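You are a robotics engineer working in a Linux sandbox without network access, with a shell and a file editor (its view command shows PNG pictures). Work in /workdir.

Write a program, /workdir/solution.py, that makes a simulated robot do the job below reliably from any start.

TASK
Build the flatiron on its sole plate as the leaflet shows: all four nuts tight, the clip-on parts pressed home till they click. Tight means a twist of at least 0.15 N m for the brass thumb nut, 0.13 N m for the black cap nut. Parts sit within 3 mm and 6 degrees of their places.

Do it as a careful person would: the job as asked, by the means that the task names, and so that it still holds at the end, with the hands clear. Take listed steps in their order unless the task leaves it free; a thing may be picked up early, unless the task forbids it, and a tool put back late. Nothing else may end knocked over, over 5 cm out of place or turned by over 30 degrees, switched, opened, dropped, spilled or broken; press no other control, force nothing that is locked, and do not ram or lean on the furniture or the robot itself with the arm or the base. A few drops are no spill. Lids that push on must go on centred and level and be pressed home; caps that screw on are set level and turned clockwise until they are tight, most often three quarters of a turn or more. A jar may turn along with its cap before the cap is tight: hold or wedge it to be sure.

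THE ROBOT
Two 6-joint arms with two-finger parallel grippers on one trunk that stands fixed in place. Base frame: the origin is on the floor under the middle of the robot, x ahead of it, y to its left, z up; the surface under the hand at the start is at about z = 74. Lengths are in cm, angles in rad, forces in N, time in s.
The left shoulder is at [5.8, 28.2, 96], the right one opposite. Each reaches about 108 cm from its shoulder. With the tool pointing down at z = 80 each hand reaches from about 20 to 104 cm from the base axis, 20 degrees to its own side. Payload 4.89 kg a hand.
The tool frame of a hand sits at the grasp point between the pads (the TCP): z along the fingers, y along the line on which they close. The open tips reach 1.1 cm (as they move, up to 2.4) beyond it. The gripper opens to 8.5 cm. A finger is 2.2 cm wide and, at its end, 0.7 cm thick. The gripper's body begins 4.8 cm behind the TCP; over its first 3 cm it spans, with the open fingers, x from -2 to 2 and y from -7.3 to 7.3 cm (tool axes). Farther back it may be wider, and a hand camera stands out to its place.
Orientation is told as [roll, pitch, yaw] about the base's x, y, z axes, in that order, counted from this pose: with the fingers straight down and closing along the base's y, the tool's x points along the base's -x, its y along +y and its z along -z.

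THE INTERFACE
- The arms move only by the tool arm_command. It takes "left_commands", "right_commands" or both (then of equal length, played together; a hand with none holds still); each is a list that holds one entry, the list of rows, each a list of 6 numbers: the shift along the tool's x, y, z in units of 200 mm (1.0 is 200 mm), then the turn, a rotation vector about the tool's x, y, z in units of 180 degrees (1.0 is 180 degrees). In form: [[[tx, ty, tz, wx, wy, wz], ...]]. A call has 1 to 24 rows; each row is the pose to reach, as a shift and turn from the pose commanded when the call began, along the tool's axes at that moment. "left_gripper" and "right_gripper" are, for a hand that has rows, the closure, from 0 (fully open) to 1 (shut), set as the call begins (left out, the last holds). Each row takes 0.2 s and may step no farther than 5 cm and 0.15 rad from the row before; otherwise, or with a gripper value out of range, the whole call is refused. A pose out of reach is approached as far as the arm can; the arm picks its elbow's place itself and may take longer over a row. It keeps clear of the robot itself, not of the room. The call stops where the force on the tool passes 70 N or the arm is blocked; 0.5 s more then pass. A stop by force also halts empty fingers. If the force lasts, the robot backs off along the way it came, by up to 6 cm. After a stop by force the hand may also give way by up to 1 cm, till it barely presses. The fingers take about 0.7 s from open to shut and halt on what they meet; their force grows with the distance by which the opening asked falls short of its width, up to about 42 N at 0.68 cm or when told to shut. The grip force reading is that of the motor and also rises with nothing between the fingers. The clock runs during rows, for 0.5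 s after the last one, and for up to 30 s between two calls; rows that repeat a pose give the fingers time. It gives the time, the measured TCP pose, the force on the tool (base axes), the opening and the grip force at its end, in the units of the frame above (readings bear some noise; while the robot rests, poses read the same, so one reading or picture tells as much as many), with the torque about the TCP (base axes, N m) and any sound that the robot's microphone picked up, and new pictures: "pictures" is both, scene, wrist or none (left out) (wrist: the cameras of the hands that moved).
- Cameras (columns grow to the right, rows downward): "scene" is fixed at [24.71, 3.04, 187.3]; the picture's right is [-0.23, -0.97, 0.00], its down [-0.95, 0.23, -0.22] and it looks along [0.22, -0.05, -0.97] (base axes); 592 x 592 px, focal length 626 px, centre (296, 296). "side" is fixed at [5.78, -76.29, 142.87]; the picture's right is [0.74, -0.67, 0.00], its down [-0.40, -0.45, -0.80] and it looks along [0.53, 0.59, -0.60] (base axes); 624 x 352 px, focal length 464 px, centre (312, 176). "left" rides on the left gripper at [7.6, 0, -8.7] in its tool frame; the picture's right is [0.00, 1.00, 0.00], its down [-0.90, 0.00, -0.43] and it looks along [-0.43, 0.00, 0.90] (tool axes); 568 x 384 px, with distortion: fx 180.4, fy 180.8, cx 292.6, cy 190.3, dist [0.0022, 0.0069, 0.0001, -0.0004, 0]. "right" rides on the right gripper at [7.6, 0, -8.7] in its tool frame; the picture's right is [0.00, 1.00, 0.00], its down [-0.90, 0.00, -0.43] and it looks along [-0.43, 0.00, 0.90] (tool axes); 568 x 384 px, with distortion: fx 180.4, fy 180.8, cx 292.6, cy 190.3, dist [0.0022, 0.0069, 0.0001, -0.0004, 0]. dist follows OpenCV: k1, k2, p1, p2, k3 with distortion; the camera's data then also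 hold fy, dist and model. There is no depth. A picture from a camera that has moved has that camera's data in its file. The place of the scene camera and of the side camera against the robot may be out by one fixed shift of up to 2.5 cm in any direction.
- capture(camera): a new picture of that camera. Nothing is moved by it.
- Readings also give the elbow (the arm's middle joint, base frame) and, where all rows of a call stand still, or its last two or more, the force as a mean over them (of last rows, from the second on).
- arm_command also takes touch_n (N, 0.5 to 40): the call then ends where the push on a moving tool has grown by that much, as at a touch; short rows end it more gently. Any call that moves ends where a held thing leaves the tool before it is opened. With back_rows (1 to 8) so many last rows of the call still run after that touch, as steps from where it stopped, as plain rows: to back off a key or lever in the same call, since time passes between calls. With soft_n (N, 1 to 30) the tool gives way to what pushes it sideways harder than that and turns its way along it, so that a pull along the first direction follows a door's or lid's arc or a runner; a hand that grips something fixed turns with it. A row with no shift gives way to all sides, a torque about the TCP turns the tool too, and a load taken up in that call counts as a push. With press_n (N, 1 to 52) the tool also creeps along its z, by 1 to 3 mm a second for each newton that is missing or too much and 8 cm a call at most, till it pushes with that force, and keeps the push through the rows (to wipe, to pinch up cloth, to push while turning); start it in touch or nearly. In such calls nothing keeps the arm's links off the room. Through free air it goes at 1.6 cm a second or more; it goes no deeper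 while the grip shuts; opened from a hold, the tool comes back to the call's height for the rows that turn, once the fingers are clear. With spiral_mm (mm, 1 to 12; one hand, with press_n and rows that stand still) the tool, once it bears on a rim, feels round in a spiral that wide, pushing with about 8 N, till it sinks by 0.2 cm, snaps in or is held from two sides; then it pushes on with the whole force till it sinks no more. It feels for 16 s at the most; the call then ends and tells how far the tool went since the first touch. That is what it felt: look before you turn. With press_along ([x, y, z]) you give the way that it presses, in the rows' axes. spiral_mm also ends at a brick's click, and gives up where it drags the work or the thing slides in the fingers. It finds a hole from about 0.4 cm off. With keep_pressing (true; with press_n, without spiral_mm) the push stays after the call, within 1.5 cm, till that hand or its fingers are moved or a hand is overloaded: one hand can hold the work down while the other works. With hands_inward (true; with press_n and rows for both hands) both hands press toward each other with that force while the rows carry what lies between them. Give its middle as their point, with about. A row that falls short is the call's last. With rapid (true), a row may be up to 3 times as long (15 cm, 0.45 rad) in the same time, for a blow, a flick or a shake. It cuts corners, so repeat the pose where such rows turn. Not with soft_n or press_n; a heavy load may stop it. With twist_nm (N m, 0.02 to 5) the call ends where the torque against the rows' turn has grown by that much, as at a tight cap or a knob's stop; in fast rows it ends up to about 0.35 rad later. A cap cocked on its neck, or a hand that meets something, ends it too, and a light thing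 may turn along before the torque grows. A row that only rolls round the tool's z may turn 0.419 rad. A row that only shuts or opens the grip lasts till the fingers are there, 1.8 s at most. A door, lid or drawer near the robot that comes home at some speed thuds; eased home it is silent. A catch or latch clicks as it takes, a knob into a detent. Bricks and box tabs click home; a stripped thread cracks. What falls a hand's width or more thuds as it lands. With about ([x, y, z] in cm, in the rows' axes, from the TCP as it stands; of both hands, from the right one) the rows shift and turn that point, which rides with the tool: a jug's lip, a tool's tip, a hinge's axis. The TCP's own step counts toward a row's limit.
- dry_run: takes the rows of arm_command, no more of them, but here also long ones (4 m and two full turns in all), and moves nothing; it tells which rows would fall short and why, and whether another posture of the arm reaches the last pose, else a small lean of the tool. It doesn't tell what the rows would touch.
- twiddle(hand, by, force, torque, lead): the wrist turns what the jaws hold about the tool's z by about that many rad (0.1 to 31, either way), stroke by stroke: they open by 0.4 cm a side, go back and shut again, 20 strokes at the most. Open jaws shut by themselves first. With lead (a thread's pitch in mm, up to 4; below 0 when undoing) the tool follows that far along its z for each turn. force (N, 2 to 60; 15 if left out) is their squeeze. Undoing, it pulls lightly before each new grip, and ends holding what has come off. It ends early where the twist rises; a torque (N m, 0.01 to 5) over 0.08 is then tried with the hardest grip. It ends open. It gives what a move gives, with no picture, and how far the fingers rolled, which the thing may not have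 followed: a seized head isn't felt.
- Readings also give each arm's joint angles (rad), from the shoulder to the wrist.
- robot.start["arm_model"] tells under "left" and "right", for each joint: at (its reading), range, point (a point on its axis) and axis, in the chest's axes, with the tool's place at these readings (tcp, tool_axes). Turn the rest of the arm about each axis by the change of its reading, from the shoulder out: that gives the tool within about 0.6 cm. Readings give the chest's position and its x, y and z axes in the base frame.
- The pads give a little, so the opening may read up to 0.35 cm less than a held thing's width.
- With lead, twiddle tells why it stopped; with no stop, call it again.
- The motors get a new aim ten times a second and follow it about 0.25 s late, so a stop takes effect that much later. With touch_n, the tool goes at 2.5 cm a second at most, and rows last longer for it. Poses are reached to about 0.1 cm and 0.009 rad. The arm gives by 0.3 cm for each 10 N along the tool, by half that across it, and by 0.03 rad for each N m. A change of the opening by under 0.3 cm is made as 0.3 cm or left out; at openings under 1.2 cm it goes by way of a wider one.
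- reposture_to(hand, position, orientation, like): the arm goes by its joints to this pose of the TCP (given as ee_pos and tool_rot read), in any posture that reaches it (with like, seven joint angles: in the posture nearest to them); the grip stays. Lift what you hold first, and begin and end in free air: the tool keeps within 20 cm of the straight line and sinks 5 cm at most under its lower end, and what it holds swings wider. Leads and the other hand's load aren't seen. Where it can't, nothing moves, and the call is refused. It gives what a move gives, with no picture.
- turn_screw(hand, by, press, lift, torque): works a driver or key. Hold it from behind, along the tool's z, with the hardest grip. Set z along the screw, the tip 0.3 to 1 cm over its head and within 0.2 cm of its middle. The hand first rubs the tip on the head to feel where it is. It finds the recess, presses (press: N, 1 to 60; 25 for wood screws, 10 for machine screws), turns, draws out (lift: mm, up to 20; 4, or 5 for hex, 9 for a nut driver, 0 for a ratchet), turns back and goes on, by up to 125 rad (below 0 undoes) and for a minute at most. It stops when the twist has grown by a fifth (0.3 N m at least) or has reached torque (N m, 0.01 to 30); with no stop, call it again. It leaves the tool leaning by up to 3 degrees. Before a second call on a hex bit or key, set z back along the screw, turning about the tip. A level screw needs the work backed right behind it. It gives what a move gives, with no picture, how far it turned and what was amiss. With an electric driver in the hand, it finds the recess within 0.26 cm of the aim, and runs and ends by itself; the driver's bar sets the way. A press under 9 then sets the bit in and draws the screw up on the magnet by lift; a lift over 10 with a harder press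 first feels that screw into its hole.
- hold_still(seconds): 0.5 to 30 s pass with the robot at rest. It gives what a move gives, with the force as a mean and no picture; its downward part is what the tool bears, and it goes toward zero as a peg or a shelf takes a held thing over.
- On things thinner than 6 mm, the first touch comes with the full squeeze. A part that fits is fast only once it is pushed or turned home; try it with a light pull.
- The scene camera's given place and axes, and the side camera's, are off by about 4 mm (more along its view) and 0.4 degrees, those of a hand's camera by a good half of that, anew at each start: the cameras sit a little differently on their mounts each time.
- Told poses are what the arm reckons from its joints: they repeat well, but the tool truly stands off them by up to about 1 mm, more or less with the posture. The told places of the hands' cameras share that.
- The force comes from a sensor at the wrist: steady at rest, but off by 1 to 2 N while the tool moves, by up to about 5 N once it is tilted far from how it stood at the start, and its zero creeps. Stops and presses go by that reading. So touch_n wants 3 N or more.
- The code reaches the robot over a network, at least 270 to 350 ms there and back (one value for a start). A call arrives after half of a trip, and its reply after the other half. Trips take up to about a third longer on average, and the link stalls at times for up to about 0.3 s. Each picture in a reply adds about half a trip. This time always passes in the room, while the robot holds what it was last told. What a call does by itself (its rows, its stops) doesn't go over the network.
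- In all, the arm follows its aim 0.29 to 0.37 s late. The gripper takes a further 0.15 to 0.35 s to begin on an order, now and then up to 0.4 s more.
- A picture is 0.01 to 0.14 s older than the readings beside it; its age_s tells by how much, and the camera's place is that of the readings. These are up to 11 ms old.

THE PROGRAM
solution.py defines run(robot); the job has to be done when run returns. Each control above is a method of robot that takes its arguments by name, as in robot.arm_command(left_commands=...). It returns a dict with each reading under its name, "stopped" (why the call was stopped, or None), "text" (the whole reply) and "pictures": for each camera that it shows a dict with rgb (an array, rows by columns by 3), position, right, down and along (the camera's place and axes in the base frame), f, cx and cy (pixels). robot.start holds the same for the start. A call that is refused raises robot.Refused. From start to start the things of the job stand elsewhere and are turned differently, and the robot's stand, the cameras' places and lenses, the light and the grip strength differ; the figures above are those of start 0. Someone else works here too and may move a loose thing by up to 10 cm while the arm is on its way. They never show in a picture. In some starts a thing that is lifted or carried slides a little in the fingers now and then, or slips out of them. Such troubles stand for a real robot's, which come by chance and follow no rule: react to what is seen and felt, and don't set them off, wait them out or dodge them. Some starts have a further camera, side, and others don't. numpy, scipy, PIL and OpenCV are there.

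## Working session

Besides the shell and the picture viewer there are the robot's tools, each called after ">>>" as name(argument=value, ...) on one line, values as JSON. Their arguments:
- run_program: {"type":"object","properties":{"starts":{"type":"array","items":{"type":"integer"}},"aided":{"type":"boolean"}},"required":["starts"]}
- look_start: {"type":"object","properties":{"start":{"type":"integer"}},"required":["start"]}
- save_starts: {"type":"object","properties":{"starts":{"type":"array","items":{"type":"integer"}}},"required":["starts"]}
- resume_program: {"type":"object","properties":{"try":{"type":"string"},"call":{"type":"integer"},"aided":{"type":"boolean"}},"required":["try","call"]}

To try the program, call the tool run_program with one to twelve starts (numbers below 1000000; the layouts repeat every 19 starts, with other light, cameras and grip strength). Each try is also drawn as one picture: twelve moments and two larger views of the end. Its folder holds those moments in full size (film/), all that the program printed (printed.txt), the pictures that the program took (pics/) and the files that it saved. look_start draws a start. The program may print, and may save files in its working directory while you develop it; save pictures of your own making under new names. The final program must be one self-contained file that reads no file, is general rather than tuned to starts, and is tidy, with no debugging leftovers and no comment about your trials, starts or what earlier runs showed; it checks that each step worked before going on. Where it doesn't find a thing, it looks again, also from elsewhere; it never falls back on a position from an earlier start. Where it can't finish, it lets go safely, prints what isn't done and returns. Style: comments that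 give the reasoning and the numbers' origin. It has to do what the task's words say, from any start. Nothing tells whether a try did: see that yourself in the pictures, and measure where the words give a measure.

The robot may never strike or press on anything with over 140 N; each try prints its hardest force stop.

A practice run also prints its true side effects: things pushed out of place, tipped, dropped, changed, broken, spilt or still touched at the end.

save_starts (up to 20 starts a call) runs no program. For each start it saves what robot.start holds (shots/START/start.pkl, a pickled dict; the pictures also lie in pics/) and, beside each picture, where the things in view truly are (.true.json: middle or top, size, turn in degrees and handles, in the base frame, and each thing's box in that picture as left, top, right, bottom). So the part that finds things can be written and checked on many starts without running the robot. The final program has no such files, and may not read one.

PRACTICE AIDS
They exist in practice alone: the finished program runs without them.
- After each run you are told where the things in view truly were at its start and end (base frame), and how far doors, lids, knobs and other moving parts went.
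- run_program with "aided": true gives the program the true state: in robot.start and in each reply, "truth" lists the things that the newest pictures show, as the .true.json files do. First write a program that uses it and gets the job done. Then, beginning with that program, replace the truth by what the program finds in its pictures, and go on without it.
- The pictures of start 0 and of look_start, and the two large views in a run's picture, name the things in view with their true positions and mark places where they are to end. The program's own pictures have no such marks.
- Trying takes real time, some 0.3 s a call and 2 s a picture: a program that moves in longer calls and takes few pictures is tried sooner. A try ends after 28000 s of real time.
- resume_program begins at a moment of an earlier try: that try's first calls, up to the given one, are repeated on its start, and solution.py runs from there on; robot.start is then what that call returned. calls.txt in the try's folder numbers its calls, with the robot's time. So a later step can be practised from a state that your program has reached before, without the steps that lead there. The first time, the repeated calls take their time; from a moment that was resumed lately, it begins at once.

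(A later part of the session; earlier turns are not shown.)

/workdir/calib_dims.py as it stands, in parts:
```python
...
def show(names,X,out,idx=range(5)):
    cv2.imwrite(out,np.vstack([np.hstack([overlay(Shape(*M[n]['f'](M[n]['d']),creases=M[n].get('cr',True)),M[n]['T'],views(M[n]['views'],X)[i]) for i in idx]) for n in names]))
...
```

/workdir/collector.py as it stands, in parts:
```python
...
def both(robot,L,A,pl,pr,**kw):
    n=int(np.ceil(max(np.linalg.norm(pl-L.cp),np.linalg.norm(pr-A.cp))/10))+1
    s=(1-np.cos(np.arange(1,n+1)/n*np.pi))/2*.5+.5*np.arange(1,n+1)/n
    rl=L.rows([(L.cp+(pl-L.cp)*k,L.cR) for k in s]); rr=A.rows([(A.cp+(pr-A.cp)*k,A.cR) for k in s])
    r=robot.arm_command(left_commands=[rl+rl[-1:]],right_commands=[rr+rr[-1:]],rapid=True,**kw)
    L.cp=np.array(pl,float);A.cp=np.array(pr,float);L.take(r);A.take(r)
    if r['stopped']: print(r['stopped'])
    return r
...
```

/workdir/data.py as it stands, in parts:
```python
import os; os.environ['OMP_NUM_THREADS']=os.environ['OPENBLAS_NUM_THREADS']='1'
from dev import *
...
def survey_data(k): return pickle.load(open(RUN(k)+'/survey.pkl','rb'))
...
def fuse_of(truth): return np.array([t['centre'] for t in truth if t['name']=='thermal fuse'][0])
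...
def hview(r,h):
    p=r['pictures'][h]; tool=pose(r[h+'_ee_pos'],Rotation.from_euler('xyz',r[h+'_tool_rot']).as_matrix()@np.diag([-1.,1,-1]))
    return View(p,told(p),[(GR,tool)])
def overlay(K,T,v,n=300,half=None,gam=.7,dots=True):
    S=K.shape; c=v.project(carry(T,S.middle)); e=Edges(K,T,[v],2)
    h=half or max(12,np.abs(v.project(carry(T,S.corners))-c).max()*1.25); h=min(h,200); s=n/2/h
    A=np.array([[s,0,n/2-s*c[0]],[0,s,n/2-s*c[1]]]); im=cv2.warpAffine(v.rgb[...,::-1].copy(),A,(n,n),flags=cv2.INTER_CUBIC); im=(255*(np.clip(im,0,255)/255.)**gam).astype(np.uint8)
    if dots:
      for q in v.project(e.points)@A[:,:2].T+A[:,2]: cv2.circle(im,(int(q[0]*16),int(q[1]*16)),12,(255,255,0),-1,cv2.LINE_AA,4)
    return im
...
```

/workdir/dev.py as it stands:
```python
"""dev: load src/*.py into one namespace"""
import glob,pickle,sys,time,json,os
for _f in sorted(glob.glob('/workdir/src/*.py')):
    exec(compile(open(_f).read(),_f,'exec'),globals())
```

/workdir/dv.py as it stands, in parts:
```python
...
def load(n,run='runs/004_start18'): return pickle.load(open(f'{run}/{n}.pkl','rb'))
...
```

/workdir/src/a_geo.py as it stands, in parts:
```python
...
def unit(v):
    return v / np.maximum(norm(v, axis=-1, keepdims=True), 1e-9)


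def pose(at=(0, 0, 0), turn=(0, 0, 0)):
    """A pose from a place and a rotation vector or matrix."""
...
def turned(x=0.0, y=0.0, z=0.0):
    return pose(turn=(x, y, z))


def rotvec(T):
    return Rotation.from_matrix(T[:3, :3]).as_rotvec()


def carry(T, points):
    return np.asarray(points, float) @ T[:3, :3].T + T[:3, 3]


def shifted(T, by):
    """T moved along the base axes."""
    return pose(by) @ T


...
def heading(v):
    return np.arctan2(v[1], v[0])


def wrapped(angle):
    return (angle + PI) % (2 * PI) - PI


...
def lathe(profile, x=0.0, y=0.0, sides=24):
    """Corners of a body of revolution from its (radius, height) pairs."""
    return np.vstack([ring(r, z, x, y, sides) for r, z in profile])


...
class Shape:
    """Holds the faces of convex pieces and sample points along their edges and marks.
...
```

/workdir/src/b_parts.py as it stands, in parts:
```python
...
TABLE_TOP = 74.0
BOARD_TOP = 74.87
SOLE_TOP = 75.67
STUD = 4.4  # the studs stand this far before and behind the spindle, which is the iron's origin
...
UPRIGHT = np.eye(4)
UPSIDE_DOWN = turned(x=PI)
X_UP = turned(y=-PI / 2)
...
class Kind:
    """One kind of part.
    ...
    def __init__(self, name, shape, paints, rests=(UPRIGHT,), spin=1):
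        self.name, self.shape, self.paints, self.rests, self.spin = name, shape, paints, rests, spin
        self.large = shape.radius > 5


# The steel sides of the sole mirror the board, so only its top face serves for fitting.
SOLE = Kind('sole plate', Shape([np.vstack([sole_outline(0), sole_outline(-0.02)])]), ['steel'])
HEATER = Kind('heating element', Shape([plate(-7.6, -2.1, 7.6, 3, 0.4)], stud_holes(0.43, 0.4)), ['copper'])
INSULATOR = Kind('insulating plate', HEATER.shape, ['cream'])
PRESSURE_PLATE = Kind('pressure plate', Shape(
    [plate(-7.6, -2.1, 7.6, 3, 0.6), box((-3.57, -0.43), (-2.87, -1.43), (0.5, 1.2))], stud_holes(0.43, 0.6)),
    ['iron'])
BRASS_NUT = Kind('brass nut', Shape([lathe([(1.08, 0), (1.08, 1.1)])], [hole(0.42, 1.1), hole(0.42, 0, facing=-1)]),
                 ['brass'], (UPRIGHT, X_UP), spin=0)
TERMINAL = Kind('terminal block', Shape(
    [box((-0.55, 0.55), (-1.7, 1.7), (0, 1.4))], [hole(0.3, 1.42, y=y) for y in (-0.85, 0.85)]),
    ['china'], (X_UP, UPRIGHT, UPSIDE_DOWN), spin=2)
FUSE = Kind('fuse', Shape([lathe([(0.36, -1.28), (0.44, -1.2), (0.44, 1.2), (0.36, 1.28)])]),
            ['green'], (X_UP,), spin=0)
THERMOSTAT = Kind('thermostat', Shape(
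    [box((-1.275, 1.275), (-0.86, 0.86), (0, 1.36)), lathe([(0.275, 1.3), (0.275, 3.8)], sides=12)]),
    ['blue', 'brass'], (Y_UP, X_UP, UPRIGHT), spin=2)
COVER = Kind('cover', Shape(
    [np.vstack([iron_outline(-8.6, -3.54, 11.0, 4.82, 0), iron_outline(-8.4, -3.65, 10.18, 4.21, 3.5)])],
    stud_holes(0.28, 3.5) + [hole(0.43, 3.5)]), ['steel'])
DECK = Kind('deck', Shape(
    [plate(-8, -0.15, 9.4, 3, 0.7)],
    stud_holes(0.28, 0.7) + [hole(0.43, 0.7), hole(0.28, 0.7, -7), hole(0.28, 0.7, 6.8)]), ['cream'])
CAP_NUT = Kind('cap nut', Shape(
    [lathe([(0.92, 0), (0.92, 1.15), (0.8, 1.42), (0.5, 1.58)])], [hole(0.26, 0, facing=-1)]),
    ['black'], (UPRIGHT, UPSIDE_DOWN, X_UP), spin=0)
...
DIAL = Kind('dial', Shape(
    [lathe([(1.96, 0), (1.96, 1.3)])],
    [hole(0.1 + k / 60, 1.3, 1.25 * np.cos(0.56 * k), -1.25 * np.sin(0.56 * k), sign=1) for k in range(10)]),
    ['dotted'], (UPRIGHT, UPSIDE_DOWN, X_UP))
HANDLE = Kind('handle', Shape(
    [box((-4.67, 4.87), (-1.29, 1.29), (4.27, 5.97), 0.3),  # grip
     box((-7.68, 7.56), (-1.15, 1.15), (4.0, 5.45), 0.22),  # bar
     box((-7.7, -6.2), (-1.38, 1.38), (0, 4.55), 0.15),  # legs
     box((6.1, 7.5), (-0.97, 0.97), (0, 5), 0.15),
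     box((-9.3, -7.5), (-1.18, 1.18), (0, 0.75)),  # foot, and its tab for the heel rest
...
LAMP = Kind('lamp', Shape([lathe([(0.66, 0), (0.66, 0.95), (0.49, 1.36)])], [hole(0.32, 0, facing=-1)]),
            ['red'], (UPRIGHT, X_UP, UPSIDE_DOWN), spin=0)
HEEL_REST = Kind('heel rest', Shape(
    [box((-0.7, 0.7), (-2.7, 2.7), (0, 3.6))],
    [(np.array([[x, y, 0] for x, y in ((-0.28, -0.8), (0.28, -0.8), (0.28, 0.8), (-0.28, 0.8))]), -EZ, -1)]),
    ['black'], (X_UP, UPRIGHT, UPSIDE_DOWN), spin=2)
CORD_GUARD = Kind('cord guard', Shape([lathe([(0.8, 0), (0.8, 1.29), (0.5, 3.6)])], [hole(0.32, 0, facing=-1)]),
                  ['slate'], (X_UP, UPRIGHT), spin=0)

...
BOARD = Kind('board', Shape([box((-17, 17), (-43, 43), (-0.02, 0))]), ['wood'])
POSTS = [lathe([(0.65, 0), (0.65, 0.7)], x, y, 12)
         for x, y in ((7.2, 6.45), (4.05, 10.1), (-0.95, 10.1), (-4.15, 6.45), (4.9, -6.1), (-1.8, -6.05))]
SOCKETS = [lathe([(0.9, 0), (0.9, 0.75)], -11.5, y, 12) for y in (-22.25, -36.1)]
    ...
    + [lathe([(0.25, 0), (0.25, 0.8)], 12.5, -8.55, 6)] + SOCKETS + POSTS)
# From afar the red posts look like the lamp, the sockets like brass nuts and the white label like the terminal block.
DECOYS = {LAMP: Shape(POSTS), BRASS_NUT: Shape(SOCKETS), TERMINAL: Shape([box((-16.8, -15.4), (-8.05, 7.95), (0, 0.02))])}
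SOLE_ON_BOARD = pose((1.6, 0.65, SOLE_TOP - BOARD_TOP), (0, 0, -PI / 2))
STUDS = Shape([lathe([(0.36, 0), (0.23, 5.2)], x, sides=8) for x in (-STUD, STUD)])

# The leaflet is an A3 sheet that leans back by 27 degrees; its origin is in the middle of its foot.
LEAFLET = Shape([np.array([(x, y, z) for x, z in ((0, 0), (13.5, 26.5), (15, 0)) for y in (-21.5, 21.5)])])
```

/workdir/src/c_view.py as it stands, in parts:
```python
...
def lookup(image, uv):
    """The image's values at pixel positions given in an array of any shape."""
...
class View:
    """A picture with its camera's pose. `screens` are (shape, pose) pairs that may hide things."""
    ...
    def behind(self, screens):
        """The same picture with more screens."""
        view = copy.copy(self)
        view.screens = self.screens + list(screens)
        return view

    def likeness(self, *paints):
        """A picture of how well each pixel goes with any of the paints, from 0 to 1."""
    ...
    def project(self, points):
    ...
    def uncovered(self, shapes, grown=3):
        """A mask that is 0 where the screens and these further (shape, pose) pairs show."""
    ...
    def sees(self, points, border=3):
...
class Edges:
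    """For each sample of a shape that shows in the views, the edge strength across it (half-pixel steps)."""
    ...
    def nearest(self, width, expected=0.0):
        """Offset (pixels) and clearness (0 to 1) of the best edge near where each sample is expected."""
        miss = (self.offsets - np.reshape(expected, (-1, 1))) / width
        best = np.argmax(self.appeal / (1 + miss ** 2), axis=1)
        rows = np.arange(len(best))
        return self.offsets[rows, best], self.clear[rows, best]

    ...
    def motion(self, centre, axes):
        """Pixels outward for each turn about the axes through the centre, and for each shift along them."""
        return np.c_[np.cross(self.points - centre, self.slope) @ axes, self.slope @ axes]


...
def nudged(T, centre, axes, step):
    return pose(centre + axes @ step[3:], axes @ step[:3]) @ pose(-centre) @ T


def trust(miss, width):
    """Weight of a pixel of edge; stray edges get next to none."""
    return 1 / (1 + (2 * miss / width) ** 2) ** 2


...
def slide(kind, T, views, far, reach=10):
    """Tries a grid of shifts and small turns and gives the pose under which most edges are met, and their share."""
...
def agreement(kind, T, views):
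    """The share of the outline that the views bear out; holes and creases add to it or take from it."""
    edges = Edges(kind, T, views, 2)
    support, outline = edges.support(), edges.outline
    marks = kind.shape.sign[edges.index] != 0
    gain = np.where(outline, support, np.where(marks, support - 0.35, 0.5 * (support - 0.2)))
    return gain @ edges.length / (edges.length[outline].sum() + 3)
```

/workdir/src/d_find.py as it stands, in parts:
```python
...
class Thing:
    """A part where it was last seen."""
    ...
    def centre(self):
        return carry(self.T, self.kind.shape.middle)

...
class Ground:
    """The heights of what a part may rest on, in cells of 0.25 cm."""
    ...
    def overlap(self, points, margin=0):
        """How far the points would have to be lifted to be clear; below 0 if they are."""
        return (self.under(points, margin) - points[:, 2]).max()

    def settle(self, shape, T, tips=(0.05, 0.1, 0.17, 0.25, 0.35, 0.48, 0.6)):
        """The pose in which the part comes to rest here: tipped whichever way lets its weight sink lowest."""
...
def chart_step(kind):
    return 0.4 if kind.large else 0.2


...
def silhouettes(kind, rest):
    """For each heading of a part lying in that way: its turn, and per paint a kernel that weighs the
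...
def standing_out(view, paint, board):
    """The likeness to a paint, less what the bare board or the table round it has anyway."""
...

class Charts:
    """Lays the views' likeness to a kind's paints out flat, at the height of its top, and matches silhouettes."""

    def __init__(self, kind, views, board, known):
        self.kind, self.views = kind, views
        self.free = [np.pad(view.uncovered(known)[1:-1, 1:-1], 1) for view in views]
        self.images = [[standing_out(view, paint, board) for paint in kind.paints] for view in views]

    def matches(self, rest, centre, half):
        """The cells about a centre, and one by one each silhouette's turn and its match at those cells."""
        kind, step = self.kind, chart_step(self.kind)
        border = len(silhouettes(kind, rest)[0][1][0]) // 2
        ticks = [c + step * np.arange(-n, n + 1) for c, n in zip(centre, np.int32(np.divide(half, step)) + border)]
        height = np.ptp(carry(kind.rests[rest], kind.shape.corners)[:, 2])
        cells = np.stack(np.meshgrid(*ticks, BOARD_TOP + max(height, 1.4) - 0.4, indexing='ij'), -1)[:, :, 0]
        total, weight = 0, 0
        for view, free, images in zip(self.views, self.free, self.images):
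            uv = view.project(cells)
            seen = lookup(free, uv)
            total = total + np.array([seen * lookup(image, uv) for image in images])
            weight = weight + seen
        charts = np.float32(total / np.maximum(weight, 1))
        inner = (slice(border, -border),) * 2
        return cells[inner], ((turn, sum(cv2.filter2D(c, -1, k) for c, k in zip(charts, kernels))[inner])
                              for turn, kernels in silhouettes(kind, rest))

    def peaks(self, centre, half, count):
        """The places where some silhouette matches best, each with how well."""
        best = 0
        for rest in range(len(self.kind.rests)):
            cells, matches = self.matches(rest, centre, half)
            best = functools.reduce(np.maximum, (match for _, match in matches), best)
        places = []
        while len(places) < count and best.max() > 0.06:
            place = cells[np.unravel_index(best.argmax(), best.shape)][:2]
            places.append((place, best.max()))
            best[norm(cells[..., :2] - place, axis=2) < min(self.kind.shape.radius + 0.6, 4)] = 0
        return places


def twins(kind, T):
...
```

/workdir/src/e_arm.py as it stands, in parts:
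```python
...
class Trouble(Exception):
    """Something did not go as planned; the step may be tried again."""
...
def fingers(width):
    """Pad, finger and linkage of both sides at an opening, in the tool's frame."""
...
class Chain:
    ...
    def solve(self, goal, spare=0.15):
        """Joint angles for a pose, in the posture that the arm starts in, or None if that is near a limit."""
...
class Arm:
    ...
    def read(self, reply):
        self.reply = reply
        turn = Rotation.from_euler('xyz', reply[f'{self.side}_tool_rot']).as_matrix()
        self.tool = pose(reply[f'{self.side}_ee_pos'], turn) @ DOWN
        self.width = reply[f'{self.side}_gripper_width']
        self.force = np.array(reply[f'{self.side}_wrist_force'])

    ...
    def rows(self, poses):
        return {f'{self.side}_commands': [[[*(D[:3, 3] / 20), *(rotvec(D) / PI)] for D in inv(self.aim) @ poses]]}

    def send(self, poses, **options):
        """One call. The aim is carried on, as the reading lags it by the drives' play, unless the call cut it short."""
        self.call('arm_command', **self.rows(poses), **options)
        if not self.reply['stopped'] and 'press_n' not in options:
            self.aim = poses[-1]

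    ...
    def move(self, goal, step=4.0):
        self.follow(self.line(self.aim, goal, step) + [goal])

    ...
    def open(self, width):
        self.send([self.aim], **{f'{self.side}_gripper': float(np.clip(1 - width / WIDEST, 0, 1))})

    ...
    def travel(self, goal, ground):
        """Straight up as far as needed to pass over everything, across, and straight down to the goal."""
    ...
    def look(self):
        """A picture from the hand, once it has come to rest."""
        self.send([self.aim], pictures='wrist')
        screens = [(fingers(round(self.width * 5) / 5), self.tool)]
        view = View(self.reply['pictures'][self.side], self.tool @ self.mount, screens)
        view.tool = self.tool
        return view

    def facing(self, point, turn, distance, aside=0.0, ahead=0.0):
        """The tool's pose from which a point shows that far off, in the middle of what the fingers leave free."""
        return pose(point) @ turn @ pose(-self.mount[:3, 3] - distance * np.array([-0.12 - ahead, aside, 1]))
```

View /workdir/v/a.png

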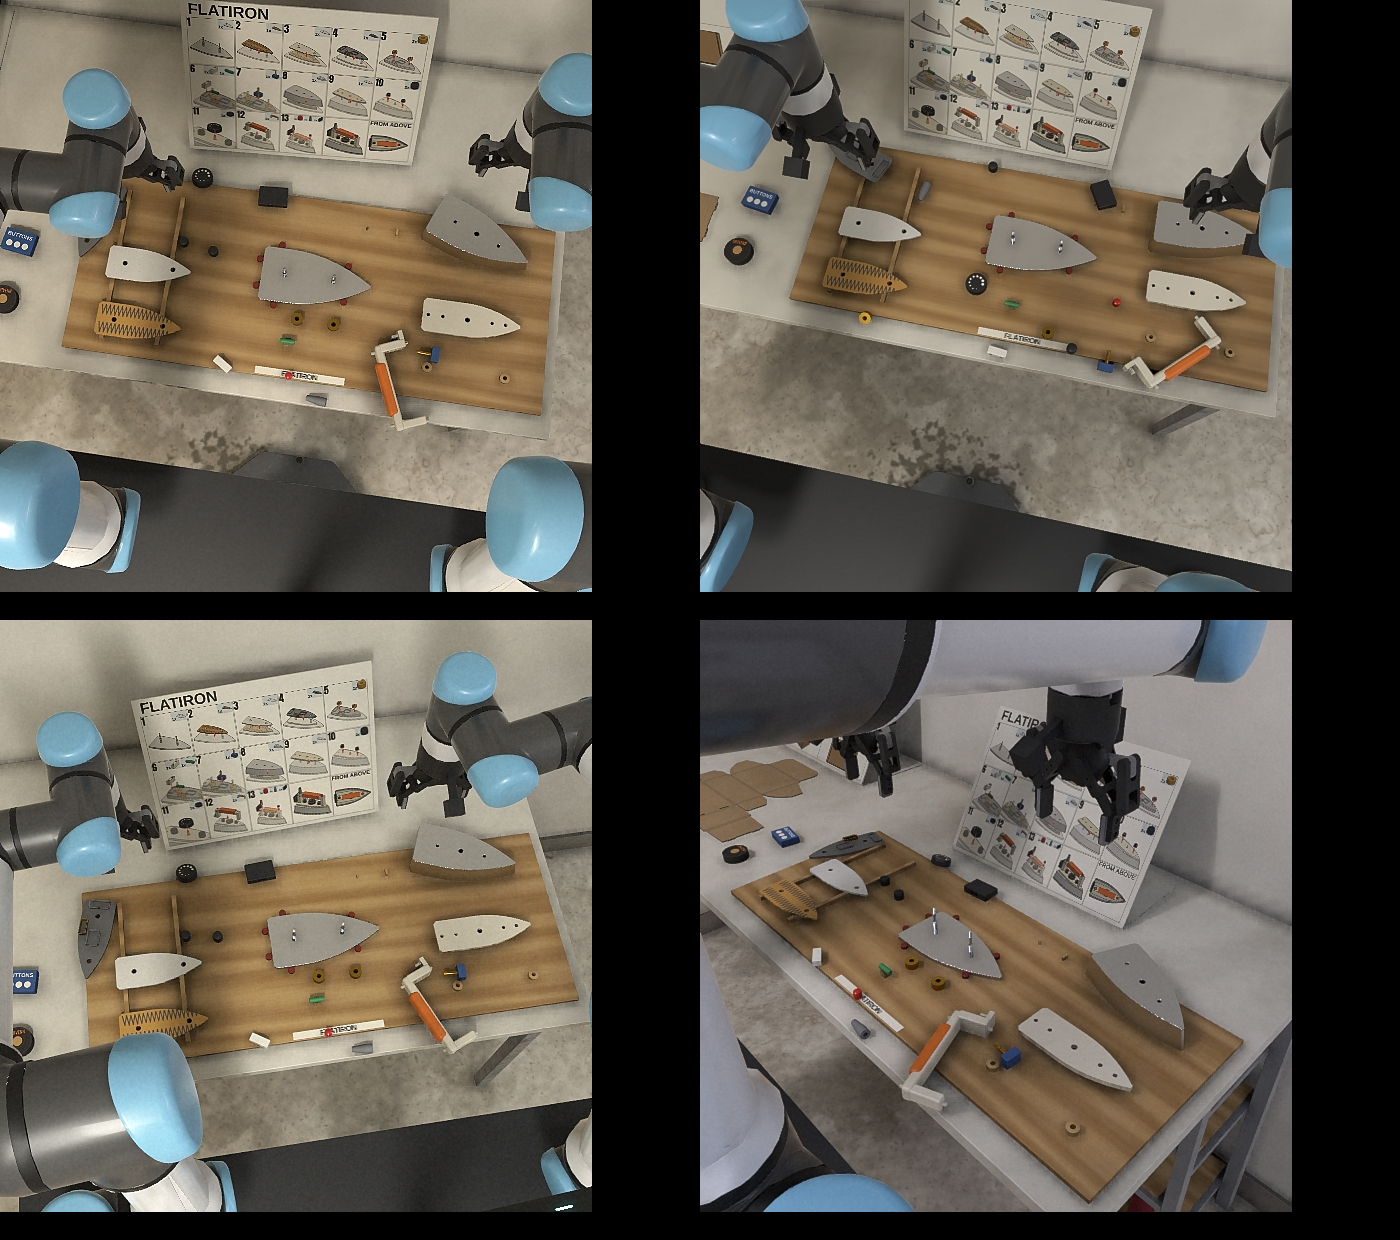

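```bash
cd /workdir
python - <<'EOF'
p='/workdir/src/d_find.py'; s=open(p).read()
a=s.index('class Charts:'); 
s=s[:a]+'''class Charts:
    """Lays the views' likeness to a kind's paints out flat, at the height of its top, and matches silhouettes."""

    def __init__(self, kind, views, board, known):
        self.kind, self.views = kind, views
        self.free = [np.pad(view.uncovered(known)[1:-1, 1:-1], 1) for view in views]
        self.images = [[standing_out(view, paint, board) for paint in kind.paints] for view in views]

    def matches(self, rest, centre, half):
        """The cells about a centre, and one by one each silhouette's turn and its match at those cells."""
        kind, step = self.kind, chart_step(self.kind)
        border = len(silhouettes(kind, rest)[0][1][0]) // 2
        ticks = [c + step * np.arange(-n, n + 1) for c, n in zip(centre, np.int32(np.divide(half, step)) + border)]
        z = BOARD_TOP + max(np.ptp(carry(kind.rests[rest], kind.shape.corners)[:, 2]), 1.4) - 0.4
        cells = np.stack(np.meshgrid(*ticks, z, indexing='ij'), -1)[:, :, 0]
        total, weight = np.zeros((len(kind.paints), *cells.shape[:2]), np.float32), np.zeros(cells.shape[:2], np.float32)
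        for view, free, images in zip(self.views, self.free, self.images):
            # Steep views count most, as they depend least on the height.
            height = view.eye[2] - z
            near = tuple(slice(*np.searchsorted(t, (e - 1.2 * height, e + 1.2 * height))) for t, e in zip(ticks, view.eye))
            uv = view.project(cells[near])
            seen = lookup(free, uv) * (height ** 2 / np.square(cells[near] - view.eye).sum(-1)) ** 2
            total[:, *near] += [seen * lookup(image, uv) for image in images]
            weight[near] += seen
        charts = total / np.maximum(weight, 0.25)
        inner = (slice(border, -border),) * 2
        return cells[inner], ((turn, sum(cv2.filter2D(c, -1, k) for c, k in zip(charts, kernels))[inner])
                              for turn, kernels in silhouettes(kind, rest))

    def peaks(self, centre, half, count):
        """The places where some silhouette matches best, each with how well."""
        best = 0
        for rest in range(len(self.kind.rests)):
            cells, matches = self.matches(rest, centre, half)
            best = functools.reduce(np.maximum, (match for _, match in matches), best)
        places = []
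        while len(places) < count and best.max() > 0.06:
            place = cells[np.unravel_index(best.argmax(), best.shape)][:2]
            places.append((place, best.max()))
            best[norm(cells[..., :2] - place, axis=2) < min(self.kind.shape.radius + 0.6, 4)] = 0
        return places


def nearest_views(views, point, count=3):
    showing = [view for view in views if view.sees(point[None], 10)[0]] or views
    return sorted(showing, key=lambda view: norm(view.eye - point))[:count]


def about_middle(kind, T, turn):
    return T @ pose(kind.shape.middle) @ turn @ pose(-kind.shape.middle)


def dial_turned(T, views):
    """The dial's pose turned so that its dots lie on the white ones seen, and how clearly they show."""
    angles = np.arange(180) * PI / 90
    circle = carry(T, np.c_[1.25 * np.cos(angles), 1.25 * np.sin(angles), np.full(180, 1.3)])
    if not any((view.eye - circle[0]) @ T[:3, 2] > 0 for view in views):
        return T, 0.0
    light = sum(lookup(view.tones[..., 0], view.project(circle)) * view.sees(circle) for view in views) / len(views)
    dots = sum(np.abs(wrapped(angles + 0.56 * k)) < (0.1 + k / 60) / 1.25 for k in range(10))
    match = [np.roll(dots - dots.mean(), k) @ light / dots.sum() for k in range(180)]
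    return T @ turned(z=angles[np.argmax(match)]), max(match)


def identify(charts, place, ground, known):
    """The part's best pose near a place. One view gives no height, so then it keeps to the ground."""
    kind, views = charts.kind, nearest_views(charts.views, np.r_[place, SOLE_TOP])
    stereo = len(views) > 1
    starts = []
    for rest in range(len(kind.rests)):
        cells, matches = charts.matches(rest, place, (1.7, 1.7) if kind.large else (0.7, 0.7))
        # The silhouette of a squat part says little about its heading, so all are tried.
        for turn, match in sorted(matches, key=lambda m: -m[1].max())[:4 if kind.shape.radius > 1.3 else 12]:
            T = pose(cells[np.unravel_index(match.argmax(), match.shape)]) @ turn @ pose(-kind.shape.middle)
            starts.append(ground.settle(kind.shape, T))
            if gap(T, starts[-1])[1] > 0.15:
                starts.append(ground.settle(kind.shape, T, tips=()))
    tall = [(shape, T) for shape, T in known if 5 < shape.radius < 12 and norm(T[:2, 3] - place) < 18]
    views = [view.behind(tall) for view in views]
    slack = FREE if stereo else (0.05, 0.05, 0.5, 1, 1, 0.01)
    slid = sorted((slide(kind, T, views, 0.8 if kind.large else 0.5) for T in starts), key=lambda s: -s[1])

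    def best_of(poses, reaches):
        poses = [fit(kind, T, views, slack, reaches) for T in poses]
        return max((Thing(kind, T, agreement(kind, T, views)) for T in poses), key=lambda thing: thing.score)

    T = best_of([T for T, _ in slid[:6]], (5, 3, 2)).T
    # Turned over, a part may have much the same silhouette: only holes, screws or dots tell.
    twins = [T, about_middle(kind, T, UPSIDE_DOWN)] if kind.two_faced else [T]
    if kind is DIAL:
        top, clear = max((dial_turned(T, views) for T in twins), key=lambda found: found[1])
        twins = [top] if clear > 0.1 else [min(twins, key=lambda T: T[2, 2])]
    return best_of(twins, (3, 2))


def locate(kind, views, centre, half, ground, known, count=3):
    """Candidates for a part within half (x, y) of a centre, best first. Known things are left out."""
    decoys = [(DECOYS[kind], ground.board)] if kind in DECOYS else []
    charts = Charts(kind, views, ground.board, known + decoys)
    places = charts.peaks(centre, half, count)
    found = [(identify(charts, place, ground, known), match) for k, (place, match) in enumerate(places)
             if match > 0.45 * places[0][1] or k < count - 2]
    return [thing for thing, match in sorted(found, key=lambda f: -f[0].score * f[1] ** 0.5)]


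def find_all(kinds, views, centre, half, ground, known):
    """One thing for each entry of kinds, as far as they show.

    Large parts go first, and clear cases before doubtful ones; what is found no longer counts for
    the rest, so that no nut is found in the dial and no terminal block in the handle.
    """
    things, known = [], list(known)
    for large, least in itertools.product((True, False), (0.6, 0.25)):
        for kind in dict.fromkeys(kinds):
            wanted = kinds.count(kind) - sum(thing.kind is kind for thing in things)
            if kind.large == large and wanted:
                for thing in locate(kind, views, centre, half, ground, known, wanted + 3)[:wanted]:
                    if thing.score > least:
                        things.append(thing)
                        known.append(thing.screen)
    return things


def find_sheet(views, images, corner, across, up, xs, ys):
    """The place and heading at which a flat rectangle's rim is brightest inside against outside, or None."""
    size = norm(across), norm(up)
    u, v = np.mgrid[-1.5:size[0] + 2:1.5, -1.5:size[1] + 2:1.5].reshape(2, -1) - 0.01
    depth = np.minimum(np.minimum(u, size[0] - u), np.minimum(v, size[1] - v))
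    points = corner + np.outer(u, unit(across)) + np.outer(v, unit(up))
    inside, outside = points[(depth > 0.7) & (depth < 3)][::3], points[depth < -0.7][::3]
    places = np.stack(np.meshgrid(xs, ys, 0), -1).reshape(-1, 1, 3)
    best, found = 0.1, None
    for yaw in np.arange(-0.24, 0.25, 0.06):
        means = [sum(lookup(image, view.project(places + carry(turned(z=yaw), band))).mean(1)
                     for view, image in zip(views, images)) / len(views) for band in (inside, outside)]
        match = means[0] - means[1]
        if match.max() > best:
            best, found = match.max(), pose(places[match.argmax(), 0], (0, 0, yaw))
    return found


def find_board(views):
    images = [np.pad(view.likeness('wood')[1:-1, 1:-1], 1) for view in views]
    T = find_sheet(views, images, np.array([-17, -43, BOARD_TOP]), 34 * EX, 86 * EY, range(40, 80), range(-30, 31, 2))
    return None if T is None else fit(BOARD, shifted(T, BOARD_TOP * EZ), views, LEVEL, (8, 5, 3, 2))


def find_leaflet(views, board):
    """The leaflet is the patch of thin dark lines behind the board. Unseen, it is taken to stand close by."""
    images = []
    for view in views:
        lines = cv2.morphologyEx(view.tones[..., 0].copy(), cv2.MORPH_BLACKHAT, np.ones((5, 5)))
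        lines *= view.uncovered([(BOARD.shape, shifted(board, (2.5, 0, 0)))], 9)
        printed = cv2.morphologyEx(np.minimum(lines / 0.15, 1) ** 2, cv2.MORPH_CLOSE, np.ones((15, 15)))
        images.append(np.pad(printed[1:-1, 1:-1], 1))
    T = find_sheet(views, images, np.array([0.4, -20.5, TABLE_TOP + 0.8]), 41 * EY, np.array([12.7, 0, 25]),
                   board[0, 3] + np.arange(17, 36), board[1, 3] + np.arange(-30, 31, 2))
    return shifted(board, (20, 0, TABLE_TOP - BOARD_TOP)) if T is None else shifted(T, TABLE_TOP * EZ)
'''
open(p,'w').write(s)
p='/workdir/src/b_parts.py'; s=open(p).read()
s=s.replace("        self.large = shape.radius > 5\n","        self.large = shape.radius > 5\n        self.two_faced = any(rest is UPSIDE_DOWN for rest in rests)\n")
s=s.replace("['slate'], (X_UP, UPRIGHT), spin=0)","['slate'], (X_UP, UPRIGHT, UPSIDE_DOWN), spin=0)")
s=s.replace("""DECOYS = {LAMP: Shape(POSTS), BRASS_NUT: Shape(SOCKETS), TERMINAL: Shape([box((-16.8, -15.4), (-8.05, 7.95), (0, 0.02))])}""","""DECOYS = {LAMP: Shape(POSTS), BRASS_NUT: Shape(SOCKETS)}""")
s=s.replace("# From afar the red posts look like the lamp, the sockets like brass nuts and the white label like the terminal block.","# The red posts look like the lamp, and the sockets like brass nuts.")
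open(p,'w').write(s)
EOF
cat > t6.py <<'EOF'
from data import *
from multiprocessing import Pool
ORDER=[HANDLE,COVER,DECK,INSULATOR,PRESSURE_PLATE,HEATER,HEEL_REST,DIAL,THERMOSTAT,FUSE,LAMP,BRASS_NUT,BRASS_NUT,CAP_NUT,CAP_NUT,CORD_GUARD,TERMINAL]
SV=pickle.load(open('sv.pkl','rb'))
def job(k):
    t0=time.process_time(); s=survey_data(k); views=[hview(r,h) for r in s[1:] for h in('left','right')]; tr=s[0]['truth']; f=fuse_of(tr); out=[]; res=[]
    st=pickle.load(open(f'shots/{k}/start.pkl','rb')); hv=[hview(st,h) for h in('left','right')]
    B=find_board(hv); Bt=pose((f[0]+10.5,f[1]-2.95,BOARD_TOP)); L=find_leaflet(hv,Bt); t1=time.process_time()-t0
    out.append(f'{k} board {None if B is None else (B[:2,3]-Bt[:2,3],round(heading(B[:,0]),3))} leaflet {L[:2,3]-Bt[:2,3]} {heading(L[:,0]):.2f} {t1:.1f}s')
    B=fit(BOARD,Bt,views,LEVEL,(4,3,2))
    th=find_all(ORDER,views,B[:2,3]+[1,2.5],(24,50.5),Ground(B),[(SOLE.shape,B@SOLE_ON_BOARD),(LEAFLET,L)])
    for x in th:
        tt=[carry(r[4],x.kind.shape.middle) for r in SV[k][1] if r[0]==x.kind.name]; d=min([norm(x.centre[:2]-t[:2]) for t in tt] or [0]); res.append((x.kind.name,d,x.score,0,x.T))
        if d>.7: out.append(f'   {k} {x.kind.name} off {d:.1f} at {x.centre} ({x.score:.2f}) {tt}')
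    for K in set(ORDER):
        if sum(x.kind is K for x in th)<ORDER.count(K): out.append(f'   {k} {K.name} missing')
    return out,res,time.process_time()-t0
if __name__=='__main__':
    R=Pool(2).map(job,range(19)); pickle.dump(R,open('sv2.pkl','wb')); print([round(r[2],1) for r in R])
    for o,_,_ in R:
        if o: print('\n'.join(o))
    for K in dict.fromkeys(ORDER):
        g=[x for _,r,_ in R for x in r if x[0]==K.name]; q=lambda a,p=[0,15,50]: np.percentile(a,p).round(2)
        if g: print(f'{K.name:17}','d',q([x[1] for x in g],[50,90]),'score',q([x[2] for x in g]))
EOF
time python t6.py
```

```text
[12.6, 12.8, 12.0, 14.2, 15.6, 11.2, 15.8, 10.8, 12.5, 13.0, 13.7, 10.5, 16.9, 10.1, 10.1, 11.7, 16.1, 11.7, 14.2]
0 board (array([-0.141,  0.12 ]), np.float64(-0.003)) leaflet [24.  0.] -0.06 0.3s
1 board (array([ 0.041, -0.159]), np.float64(-0.004)) leaflet [21. 26.] 0.06 0.2s
2 board (array([0.126, 0.208]), np.float64(0.005)) leaflet [21.  8.] 0.00 0.2s
3 board (array([-0.002, -0.135]), np.float64(-0.002)) leaflet [20.  0.] 0.00 0.3s
4 board (array([0.234, 0.032]), np.float64(0.007)) leaflet [20.  0.] 0.00 0.2s
   4 cover missing
5 board (array([ 0.177, -0.131]), np.float64(0.001)) leaflet [20.  0.] 0.00 0.2s
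   5 terminal block off 27.4 at [45.102  2.462 76.644] (0.63) [array([ 43.167, -24.892,  75.153])]
6 board (array([ 0.063, -0.162]), np.float64(-0.003)) leaflet [20.  0.] 0.00 0.2s
7 board (array([0.304, 0.129]), np.float64(0.002)) leaflet [20.  0.] 0.00 0.2s
8 board (array([0.199, 0.313]), np.float64(-0.001)) leaflet [22. 28.] 0.06 0.2s
   8 terminal block off 3.9 at [45.036 -2.147 75.702] (0.53) [array([41.944, -4.563, 74.72 ])]
9 board (array([-0.232,  0.091]), np.float64(0.001)) leaflet [22. -2.] 0.06 0.2s
10 board (array([-0.112,  0.18 ]), np.float64(0.002)) leaflet [20.  0.] 0.00 0.2s
11 board (array([-0.086,  0.27 ]), np.float64(0.005)) leaflet [23.  2.] 0.00 0.2s
   11 cord guard missing
12 board (array([-5.087, -1.132]), np.float64(-0.176)) leaflet [24.  6.] 0.12 0.2s
   12 terminal block off 7.6 at [34.982  7.704 75.119] (0.60) [array([35.034, 15.268, 75.42 ])]
13 board (array([ 0.003, -0.095]), np.float64(0.002)) leaflet [23. 22.] -0.06 0.2s
14 board (array([ 0.26 , -0.173]), np.float64(-0.002)) leaflet [20.  0.] 0.00 0.2s
   14 terminal block off 1.2 at [50.376 -9.514 75.092] (0.64) [array([ 51.201, -10.347,  75.42 ])]
15 board (array([-0.052, -0.314]), np.float64(-0.002)) leaflet [22. -4.] 0.00 0.2s
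16 board (array([0.129, 0.192]), np.float64(0.003)) leaflet [20.  0.] 0.00 0.2s
17 board (array([ 0.038, -0.116]), np.float64(0.001)) leaflet [20.  0.] 0.00 0.2s
   17 terminal block off 14.8 at [49.908 -8.496 75.546] (0.54) [array([ 58.436, -20.638,  75.59 ])]
18 board (array([ 0.222, -0.149]), np.float64(-0.003)) leaflet [20.  0.] 0.00 0.2s
handle            d [0.21 0.34] score [0.39 0.49 0.6 ]
cover             d [0.24 0.36] score [0.32 0.35 0.46]
deck              d [0.21 0.38] score [0.68 0.74 0.82]
insulating plate  d [0.17 0.32] score [0.86 0.91 1.01]
pressure plate    d [0.23 0.39] score [0.43 0.54 0.67]
heating element   d [0.19 0.33] score [0.73 0.8  0.94]
heel rest         d [0.23 0.45] score [0.45 0.49 0.58]
dial              d [0.22 0.39] score [0.5  0.67 0.93]
thermostat        d [0.2  0.33] score [0.5  0.51 0.65]
fuse              d [0.21 0.33] score [0.53 0.54 0.68]
lamp              d [0.25 0.37] score [0.46 0.51 0.63]
brass nut         d [0.21 0.38] score [0.44 0.6  0.8 ]
cap nut           d [0.24 0.48] score [0.35 0.48 0.66]
cord guard        d [0.24 0.36] score [0.39 0.48 0.55]
terminal block    d [0.25 9.02] score [0.53 0.54 0.66]
real	2m8.526s
user	4m3.266s
sys	0m2.722s
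```

```bash
cd /workdir
cat > src/f_bench.py <<'EOF'


# ----------------------------------------------------------------------------
# What is known of the bench
# ----------------------------------------------------------------------------

def calibrate(arm, T, views):
    """Fits the camera's mount and the sole plate's pose together; the told mount is off by a few mm."""
    stiffness = np.diag(1 / np.square([0.02, 0.02, 0.3, 1, 1, 0.05] + [0.01] * 3 + [0.3] * 3))
    moved = np.zeros(12)
    for reach, width in ((8, 6), (8, 5), (6, 4), (5, 3), (4, 2), (3, 1.5), (3, 1.2), (3, 1.2)):
        H, g = stiffness.copy(), -stiffness @ moved
        for view in views:
            view.camera = view.tool @ arm.mount
            edges = Edges(SOLE, T, [view], reach)
            offset, clear = edges.nearest(width)
            weight = clear * edges.length * trust(offset, width) / width
            J = np.c_[edges.motion(T[:3, 3], np.eye(3)), -edges.motion(view.eye, view.camera[:3, :3])]
            H += J.T @ (J * weight[:, None])
            g += J.T @ (weight * offset)
        step = np.linalg.solve(H, g)
        T = nudged(T, T[:3, 3], np.eye(3), step[:6])
        arm.mount = arm.mount @ pose(step[9:], step[6:9])
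        moved += step
    for view in views:
        view.camera = view.tool @ arm.mount
    return T


class Bench:
    def __init__(self, robot):
        self.left, self.right = self.arms = Arm(robot, 'left'), Arm(robot, 'right')
        self.board = self.leaflet = None
        self.built = []  # the sole plate and what is on it
        self.loose = []

    @property
    def iron(self):
        return self.built[0].T

    @property
    def fixed(self):
        return self.built + [Thing(STUDS, self.iron), self.leaflet]

    def ground(self, *without):
        return Ground(self.board, [thing for thing in self.fixed + self.loose if thing not in without])

    def other(self, arm):
        return self.right if arm is self.left else self.left

    def take_turn(self, arm):
        """Puts the other arm aside, beyond the end of the board."""
        idle = self.other(arm)
        aside = pose((40, 66 * idle.sign, 106)) @ DOWN
        if gap(idle.aim, aside)[0] > 1:
            idle.travel(aside, self.ground())

    def arms_for(self, point):
        """Both arms, the nearer one first."""
        return self.arms if point[1] > self.board[1, 3] else self.arms[::-1]

    def look_from(self, arm, T, ground):
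        """A view from this pose, or from as far above it as the things below need; None if out of reach."""
        T = shifted(T, max(0, ground.overlap(carry(T, arm.cloud), 2.0) + 1.6) * EZ)
        if arm.chain.solve(T) is None:
            return None
        arm.travel(T, ground)
        return arm.look()

    def find_board(self):
        """Looks down from 40 cm, where each camera takes in half of the table, and from nearer or farther if need be."""
        views = []
        for x in (60, 72, 48):
            for arm in self.arms:
                arm.move(pose((x, 26 * arm.sign, 114)) @ DOWN)
                views.append(arm.look())
            if len(views) > 2:
                self.board = find_board(views)
                if self.board is not None:
                    keep('overview', views)  #DEV
                    self.leaflet = Thing(LEAFLET, find_leaflet(views, self.board))
                    self.built = [Thing(SOLE, fit(SOLE, self.board @ SOLE_ON_BOARD, views, LEVEL, (4, 3, 2)))]
                    return
        raise Trouble('the board is not to be seen')

    def calibrate(self, arm):
        """Views the sole plate with the hand turned and tilted in several ways."""
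        ground = self.ground()
        middle = carry(self.iron, SOLE.shape.middle)
        views = []
        for yaw, roll, pitch, aside in ((2.4, 0, 0, 0.3), (1.4, 0, 0, -0.3), (0, 0.4, 0, 0), (0, 0, 0.4, 0), (0, 0, 0, 0),
                                        (0, -0.4, 0, 0), (-1.4, 0, 0, 0.3), (-2.2, 0, 0, -0.3)):
            turn = turned(z=yaw * arm.sign) @ DOWN @ turned(roll, pitch)
            views.append(self.look_from(arm, arm.facing(middle, turn, 19, aside), ground))
        views = [view for view in views if view]
        keep(f'calib_{arm.side}', views, arm.mount, self.iron)  #DEV
        mount = arm.mount  #DEV
        T = calibrate(arm, slide(SOLE, self.iron, views, 1.0)[0], views)
        log('calibrated', arm.side, (inv(mount) @ arm.mount)[:3, 3], rotvec(inv(mount) @ arm.mount), T[:3, 3], rotvec(T), np.array([agreement(SOLE, T, [v]) for v in views]))  #DEV
        self.built[0].T = T

    def sweep(self, arm, offset=0.0):
        """Four views from 20 cm up that cover the arm's half of the board and the table round it."""
        self.take_turn(arm)
        ground = self.ground()
        places = [(x + offset, arm.sign * (y - offset), 19) for x, y in ((-5, 12), (13, 12), (13, 34), (-5, 34))]
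        views = [self.look_from(arm, self.board @ pose(place) @ DOWN, ground) for place in places]
        return [view for view in views if view]

    def survey(self, kinds, views):
        self.board = fit(BOARD, self.board, views, LEVEL, (6, 4, 2))
        keep('survey', views, self.board, self.iron, self.leaflet.T)  #DEV
        self.loose = find_all(kinds, views, self.board[:2, 3] + (1, 2), (24, 50), Ground(self.board),
                              [thing.screen for thing in self.fixed])
EOF
python - <<'EOF'
p='/workdir/src/b_parts.py'; s=open(p).read()
s=s.replace("STUDS = Shape([lathe([(0.36, 0), (0.23, 5.2)], x, sides=8) for x in (-STUD, STUD)])","STUDS = Kind('studs', Shape([lathe([(0.23, 0), (0.23, 5.2)], x, sides=8) for x in (-STUD, STUD)]), ['steel'])")
s=s.replace("LEAFLET = Shape([np.array([(x, y, z) for x, z in ((0, 0), (13.5, 26.5), (15, 0)) for y in (-21.5, 21.5)])])","LEAFLET = Kind('leaflet', Shape(\n    [np.array([(x, y, z) for x, z in ((0, 0), (13.5, 26.5), (15, 0)) for y in (-21.5, 21.5)])]), ['china'])")
open(p,'w').write(s)
EOF
cat > dev.py <<'EOF'
"""dev: load src/*.py into one namespace, with logging helpers"""
import os; os.environ['OMP_NUM_THREADS']=os.environ['OPENBLAS_NUM_THREADS']='1'
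import glob,pickle,sys,time,json,copyreg,traceback
for _f in sorted(glob.glob('/workdir/src/*.py')):
    exec(compile(open(_f).read(),_f,'exec'),globals())
cv2.setNumThreads(1)
np.set_printoptions(precision=3,suppress=True,linewidth=200)
KINDS={k.name:k for k in list(globals().values()) if isinstance(k,Kind)}
def _kind(n): return KINDS[n]
copyreg.pickle(Kind,lambda k:(_kind,(k.name,)))
class Proxy:
    """counts calls, logs them to log.txt"""
    now=None
    def __init__(s,robot): s._r=robot; s.n=0; s.t=0; s.start=robot.start; s.Refused=robot.Refused; Proxy.now=s; s.last=robot.start; s.f=open('log.txt','a',buffering=1)
    def __getattr__(s,name):
        def f(**k):
            r=getattr(s._r,name)(**k); s.n+=1; s.t=r.get('t',s.t); s.last=r
            opts={a:b for a,b in k.items() if not a.endswith('commands') and a not in('rapid','pictures')}
            extra=[l for l in r['text'].split('\n') if not l.startswith(('left_','right_','chest','t:')) and 'joints allow' not in l and 'picture' not in l.lower() and l.strip()]
            if opts or extra or name!='arm_command':
                h='left' if 'left_commands' in k or k.get('hand')=='left' else 'right'
                s.f.write(f"      [{s.n} {s.t:.0f}s] {name} {opts} -> {r.get(h+'_ee_pos')} w={r.get(h+'_gripper_width')} F={r.get(h+'_wrist_force')} M={r.get(h+'_torque')} {' | '.join(extra)}\n")
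            return r
        return f
def log(*a):
    p=Proxy.now; t=' '.join(f'{x:.3f}' if isinstance(x,float) else str(x) for x in a)
    if p: p.f.write(f'[{p.n} {p.t:.0f}s] {t}\n')
    else: print(t)
def _pack(v): return dict(rgb=cv2.imencode('.png',v.rgb.astype(np.uint8))[1],f=v.focal[0],fy=v.focal[1],cx=v.centre[0]+.5,cy=v.centre[1]+.5,dist=v.lens,camera=v.camera,tool=v.tool,w=round(2*v.screens[0][0].pieces[0][:,1].min(),1))
def _unpack(p):
    v=View(dict(p,rgb=cv2.imdecode(p['rgb'],1)),p['camera'],[(fingers(p['w']),p['tool'])]); v.tool=p['tool']; return v
def keep(tag,views,*rest):
    if Proxy.now: pickle.dump(([_pack(v) for v in views],rest),open(f'k{Proxy.now.n:04}_{tag}.pkl'.replace(' ','_'),'wb'))
def kept(f):
    v,rest=pickle.load(open(f,'rb')); return ([_unpack(p) for p in v],*rest)
def overlay(K,T,v,n=300,half=None,gam=.7,dots=True,more=()):
    S=K.shape; c=v.project(carry(T,S.middle))
    h=half or max(12,np.abs(v.project(carry(T,S.corners))-c).max()*1.25); h=min(h,250); s=n/2/h
    A=np.array([[s,0,n/2-s*c[0]],[0,s,n/2-s*c[1]]]); im=cv2.warpAffine(v.rgb[...,::-1].copy(),A,(n,n),flags=cv2.INTER_CUBIC); im=(255*(np.clip(im,0,255)/255.)**gam).astype(np.uint8)
    if dots:
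      for (k,t),col in zip([(K,T),*more],[(255,255,0)]+[(255,0,255)]*9):
        for q in v.project(Edges(k,t,[v],2).points)@A[:,:2].T+A[:,2]: cv2.circle(im,(int(q[0]*16),int(q[1]*16)),12,col,-1,cv2.LINE_AA,4)
    return im
def sheet(ims,cols,out='/workdir/v/a.png'):
    ims=list(ims)+[ims[0]*0]*(-len(ims)%cols); cv2.imwrite(out,np.vstack([np.hstack(ims[i:i+cols]) for i in range(0,len(ims),cols)]))
EOF
python - <<'EOF'
p='/workdir/data.py'; s=open(p).read()
s=s[:s.index('def overlay')]; open(p,'w').write(s)
EOF
cat > solution.py <<'EOF'
import sys; sys.path.insert(0,'/workdir')
from dev import *
def run(robot):
    b=Bench(Proxy(robot)); b.find_board(); views=[]
    for arm in b.arms:
        b.take_turn(arm); b.calibrate(arm); views+=b.sweep(arm)
    keep('survey',views,b.board,b.iron,b.leaflet.T)
EOF
```

```text
(no output)
```

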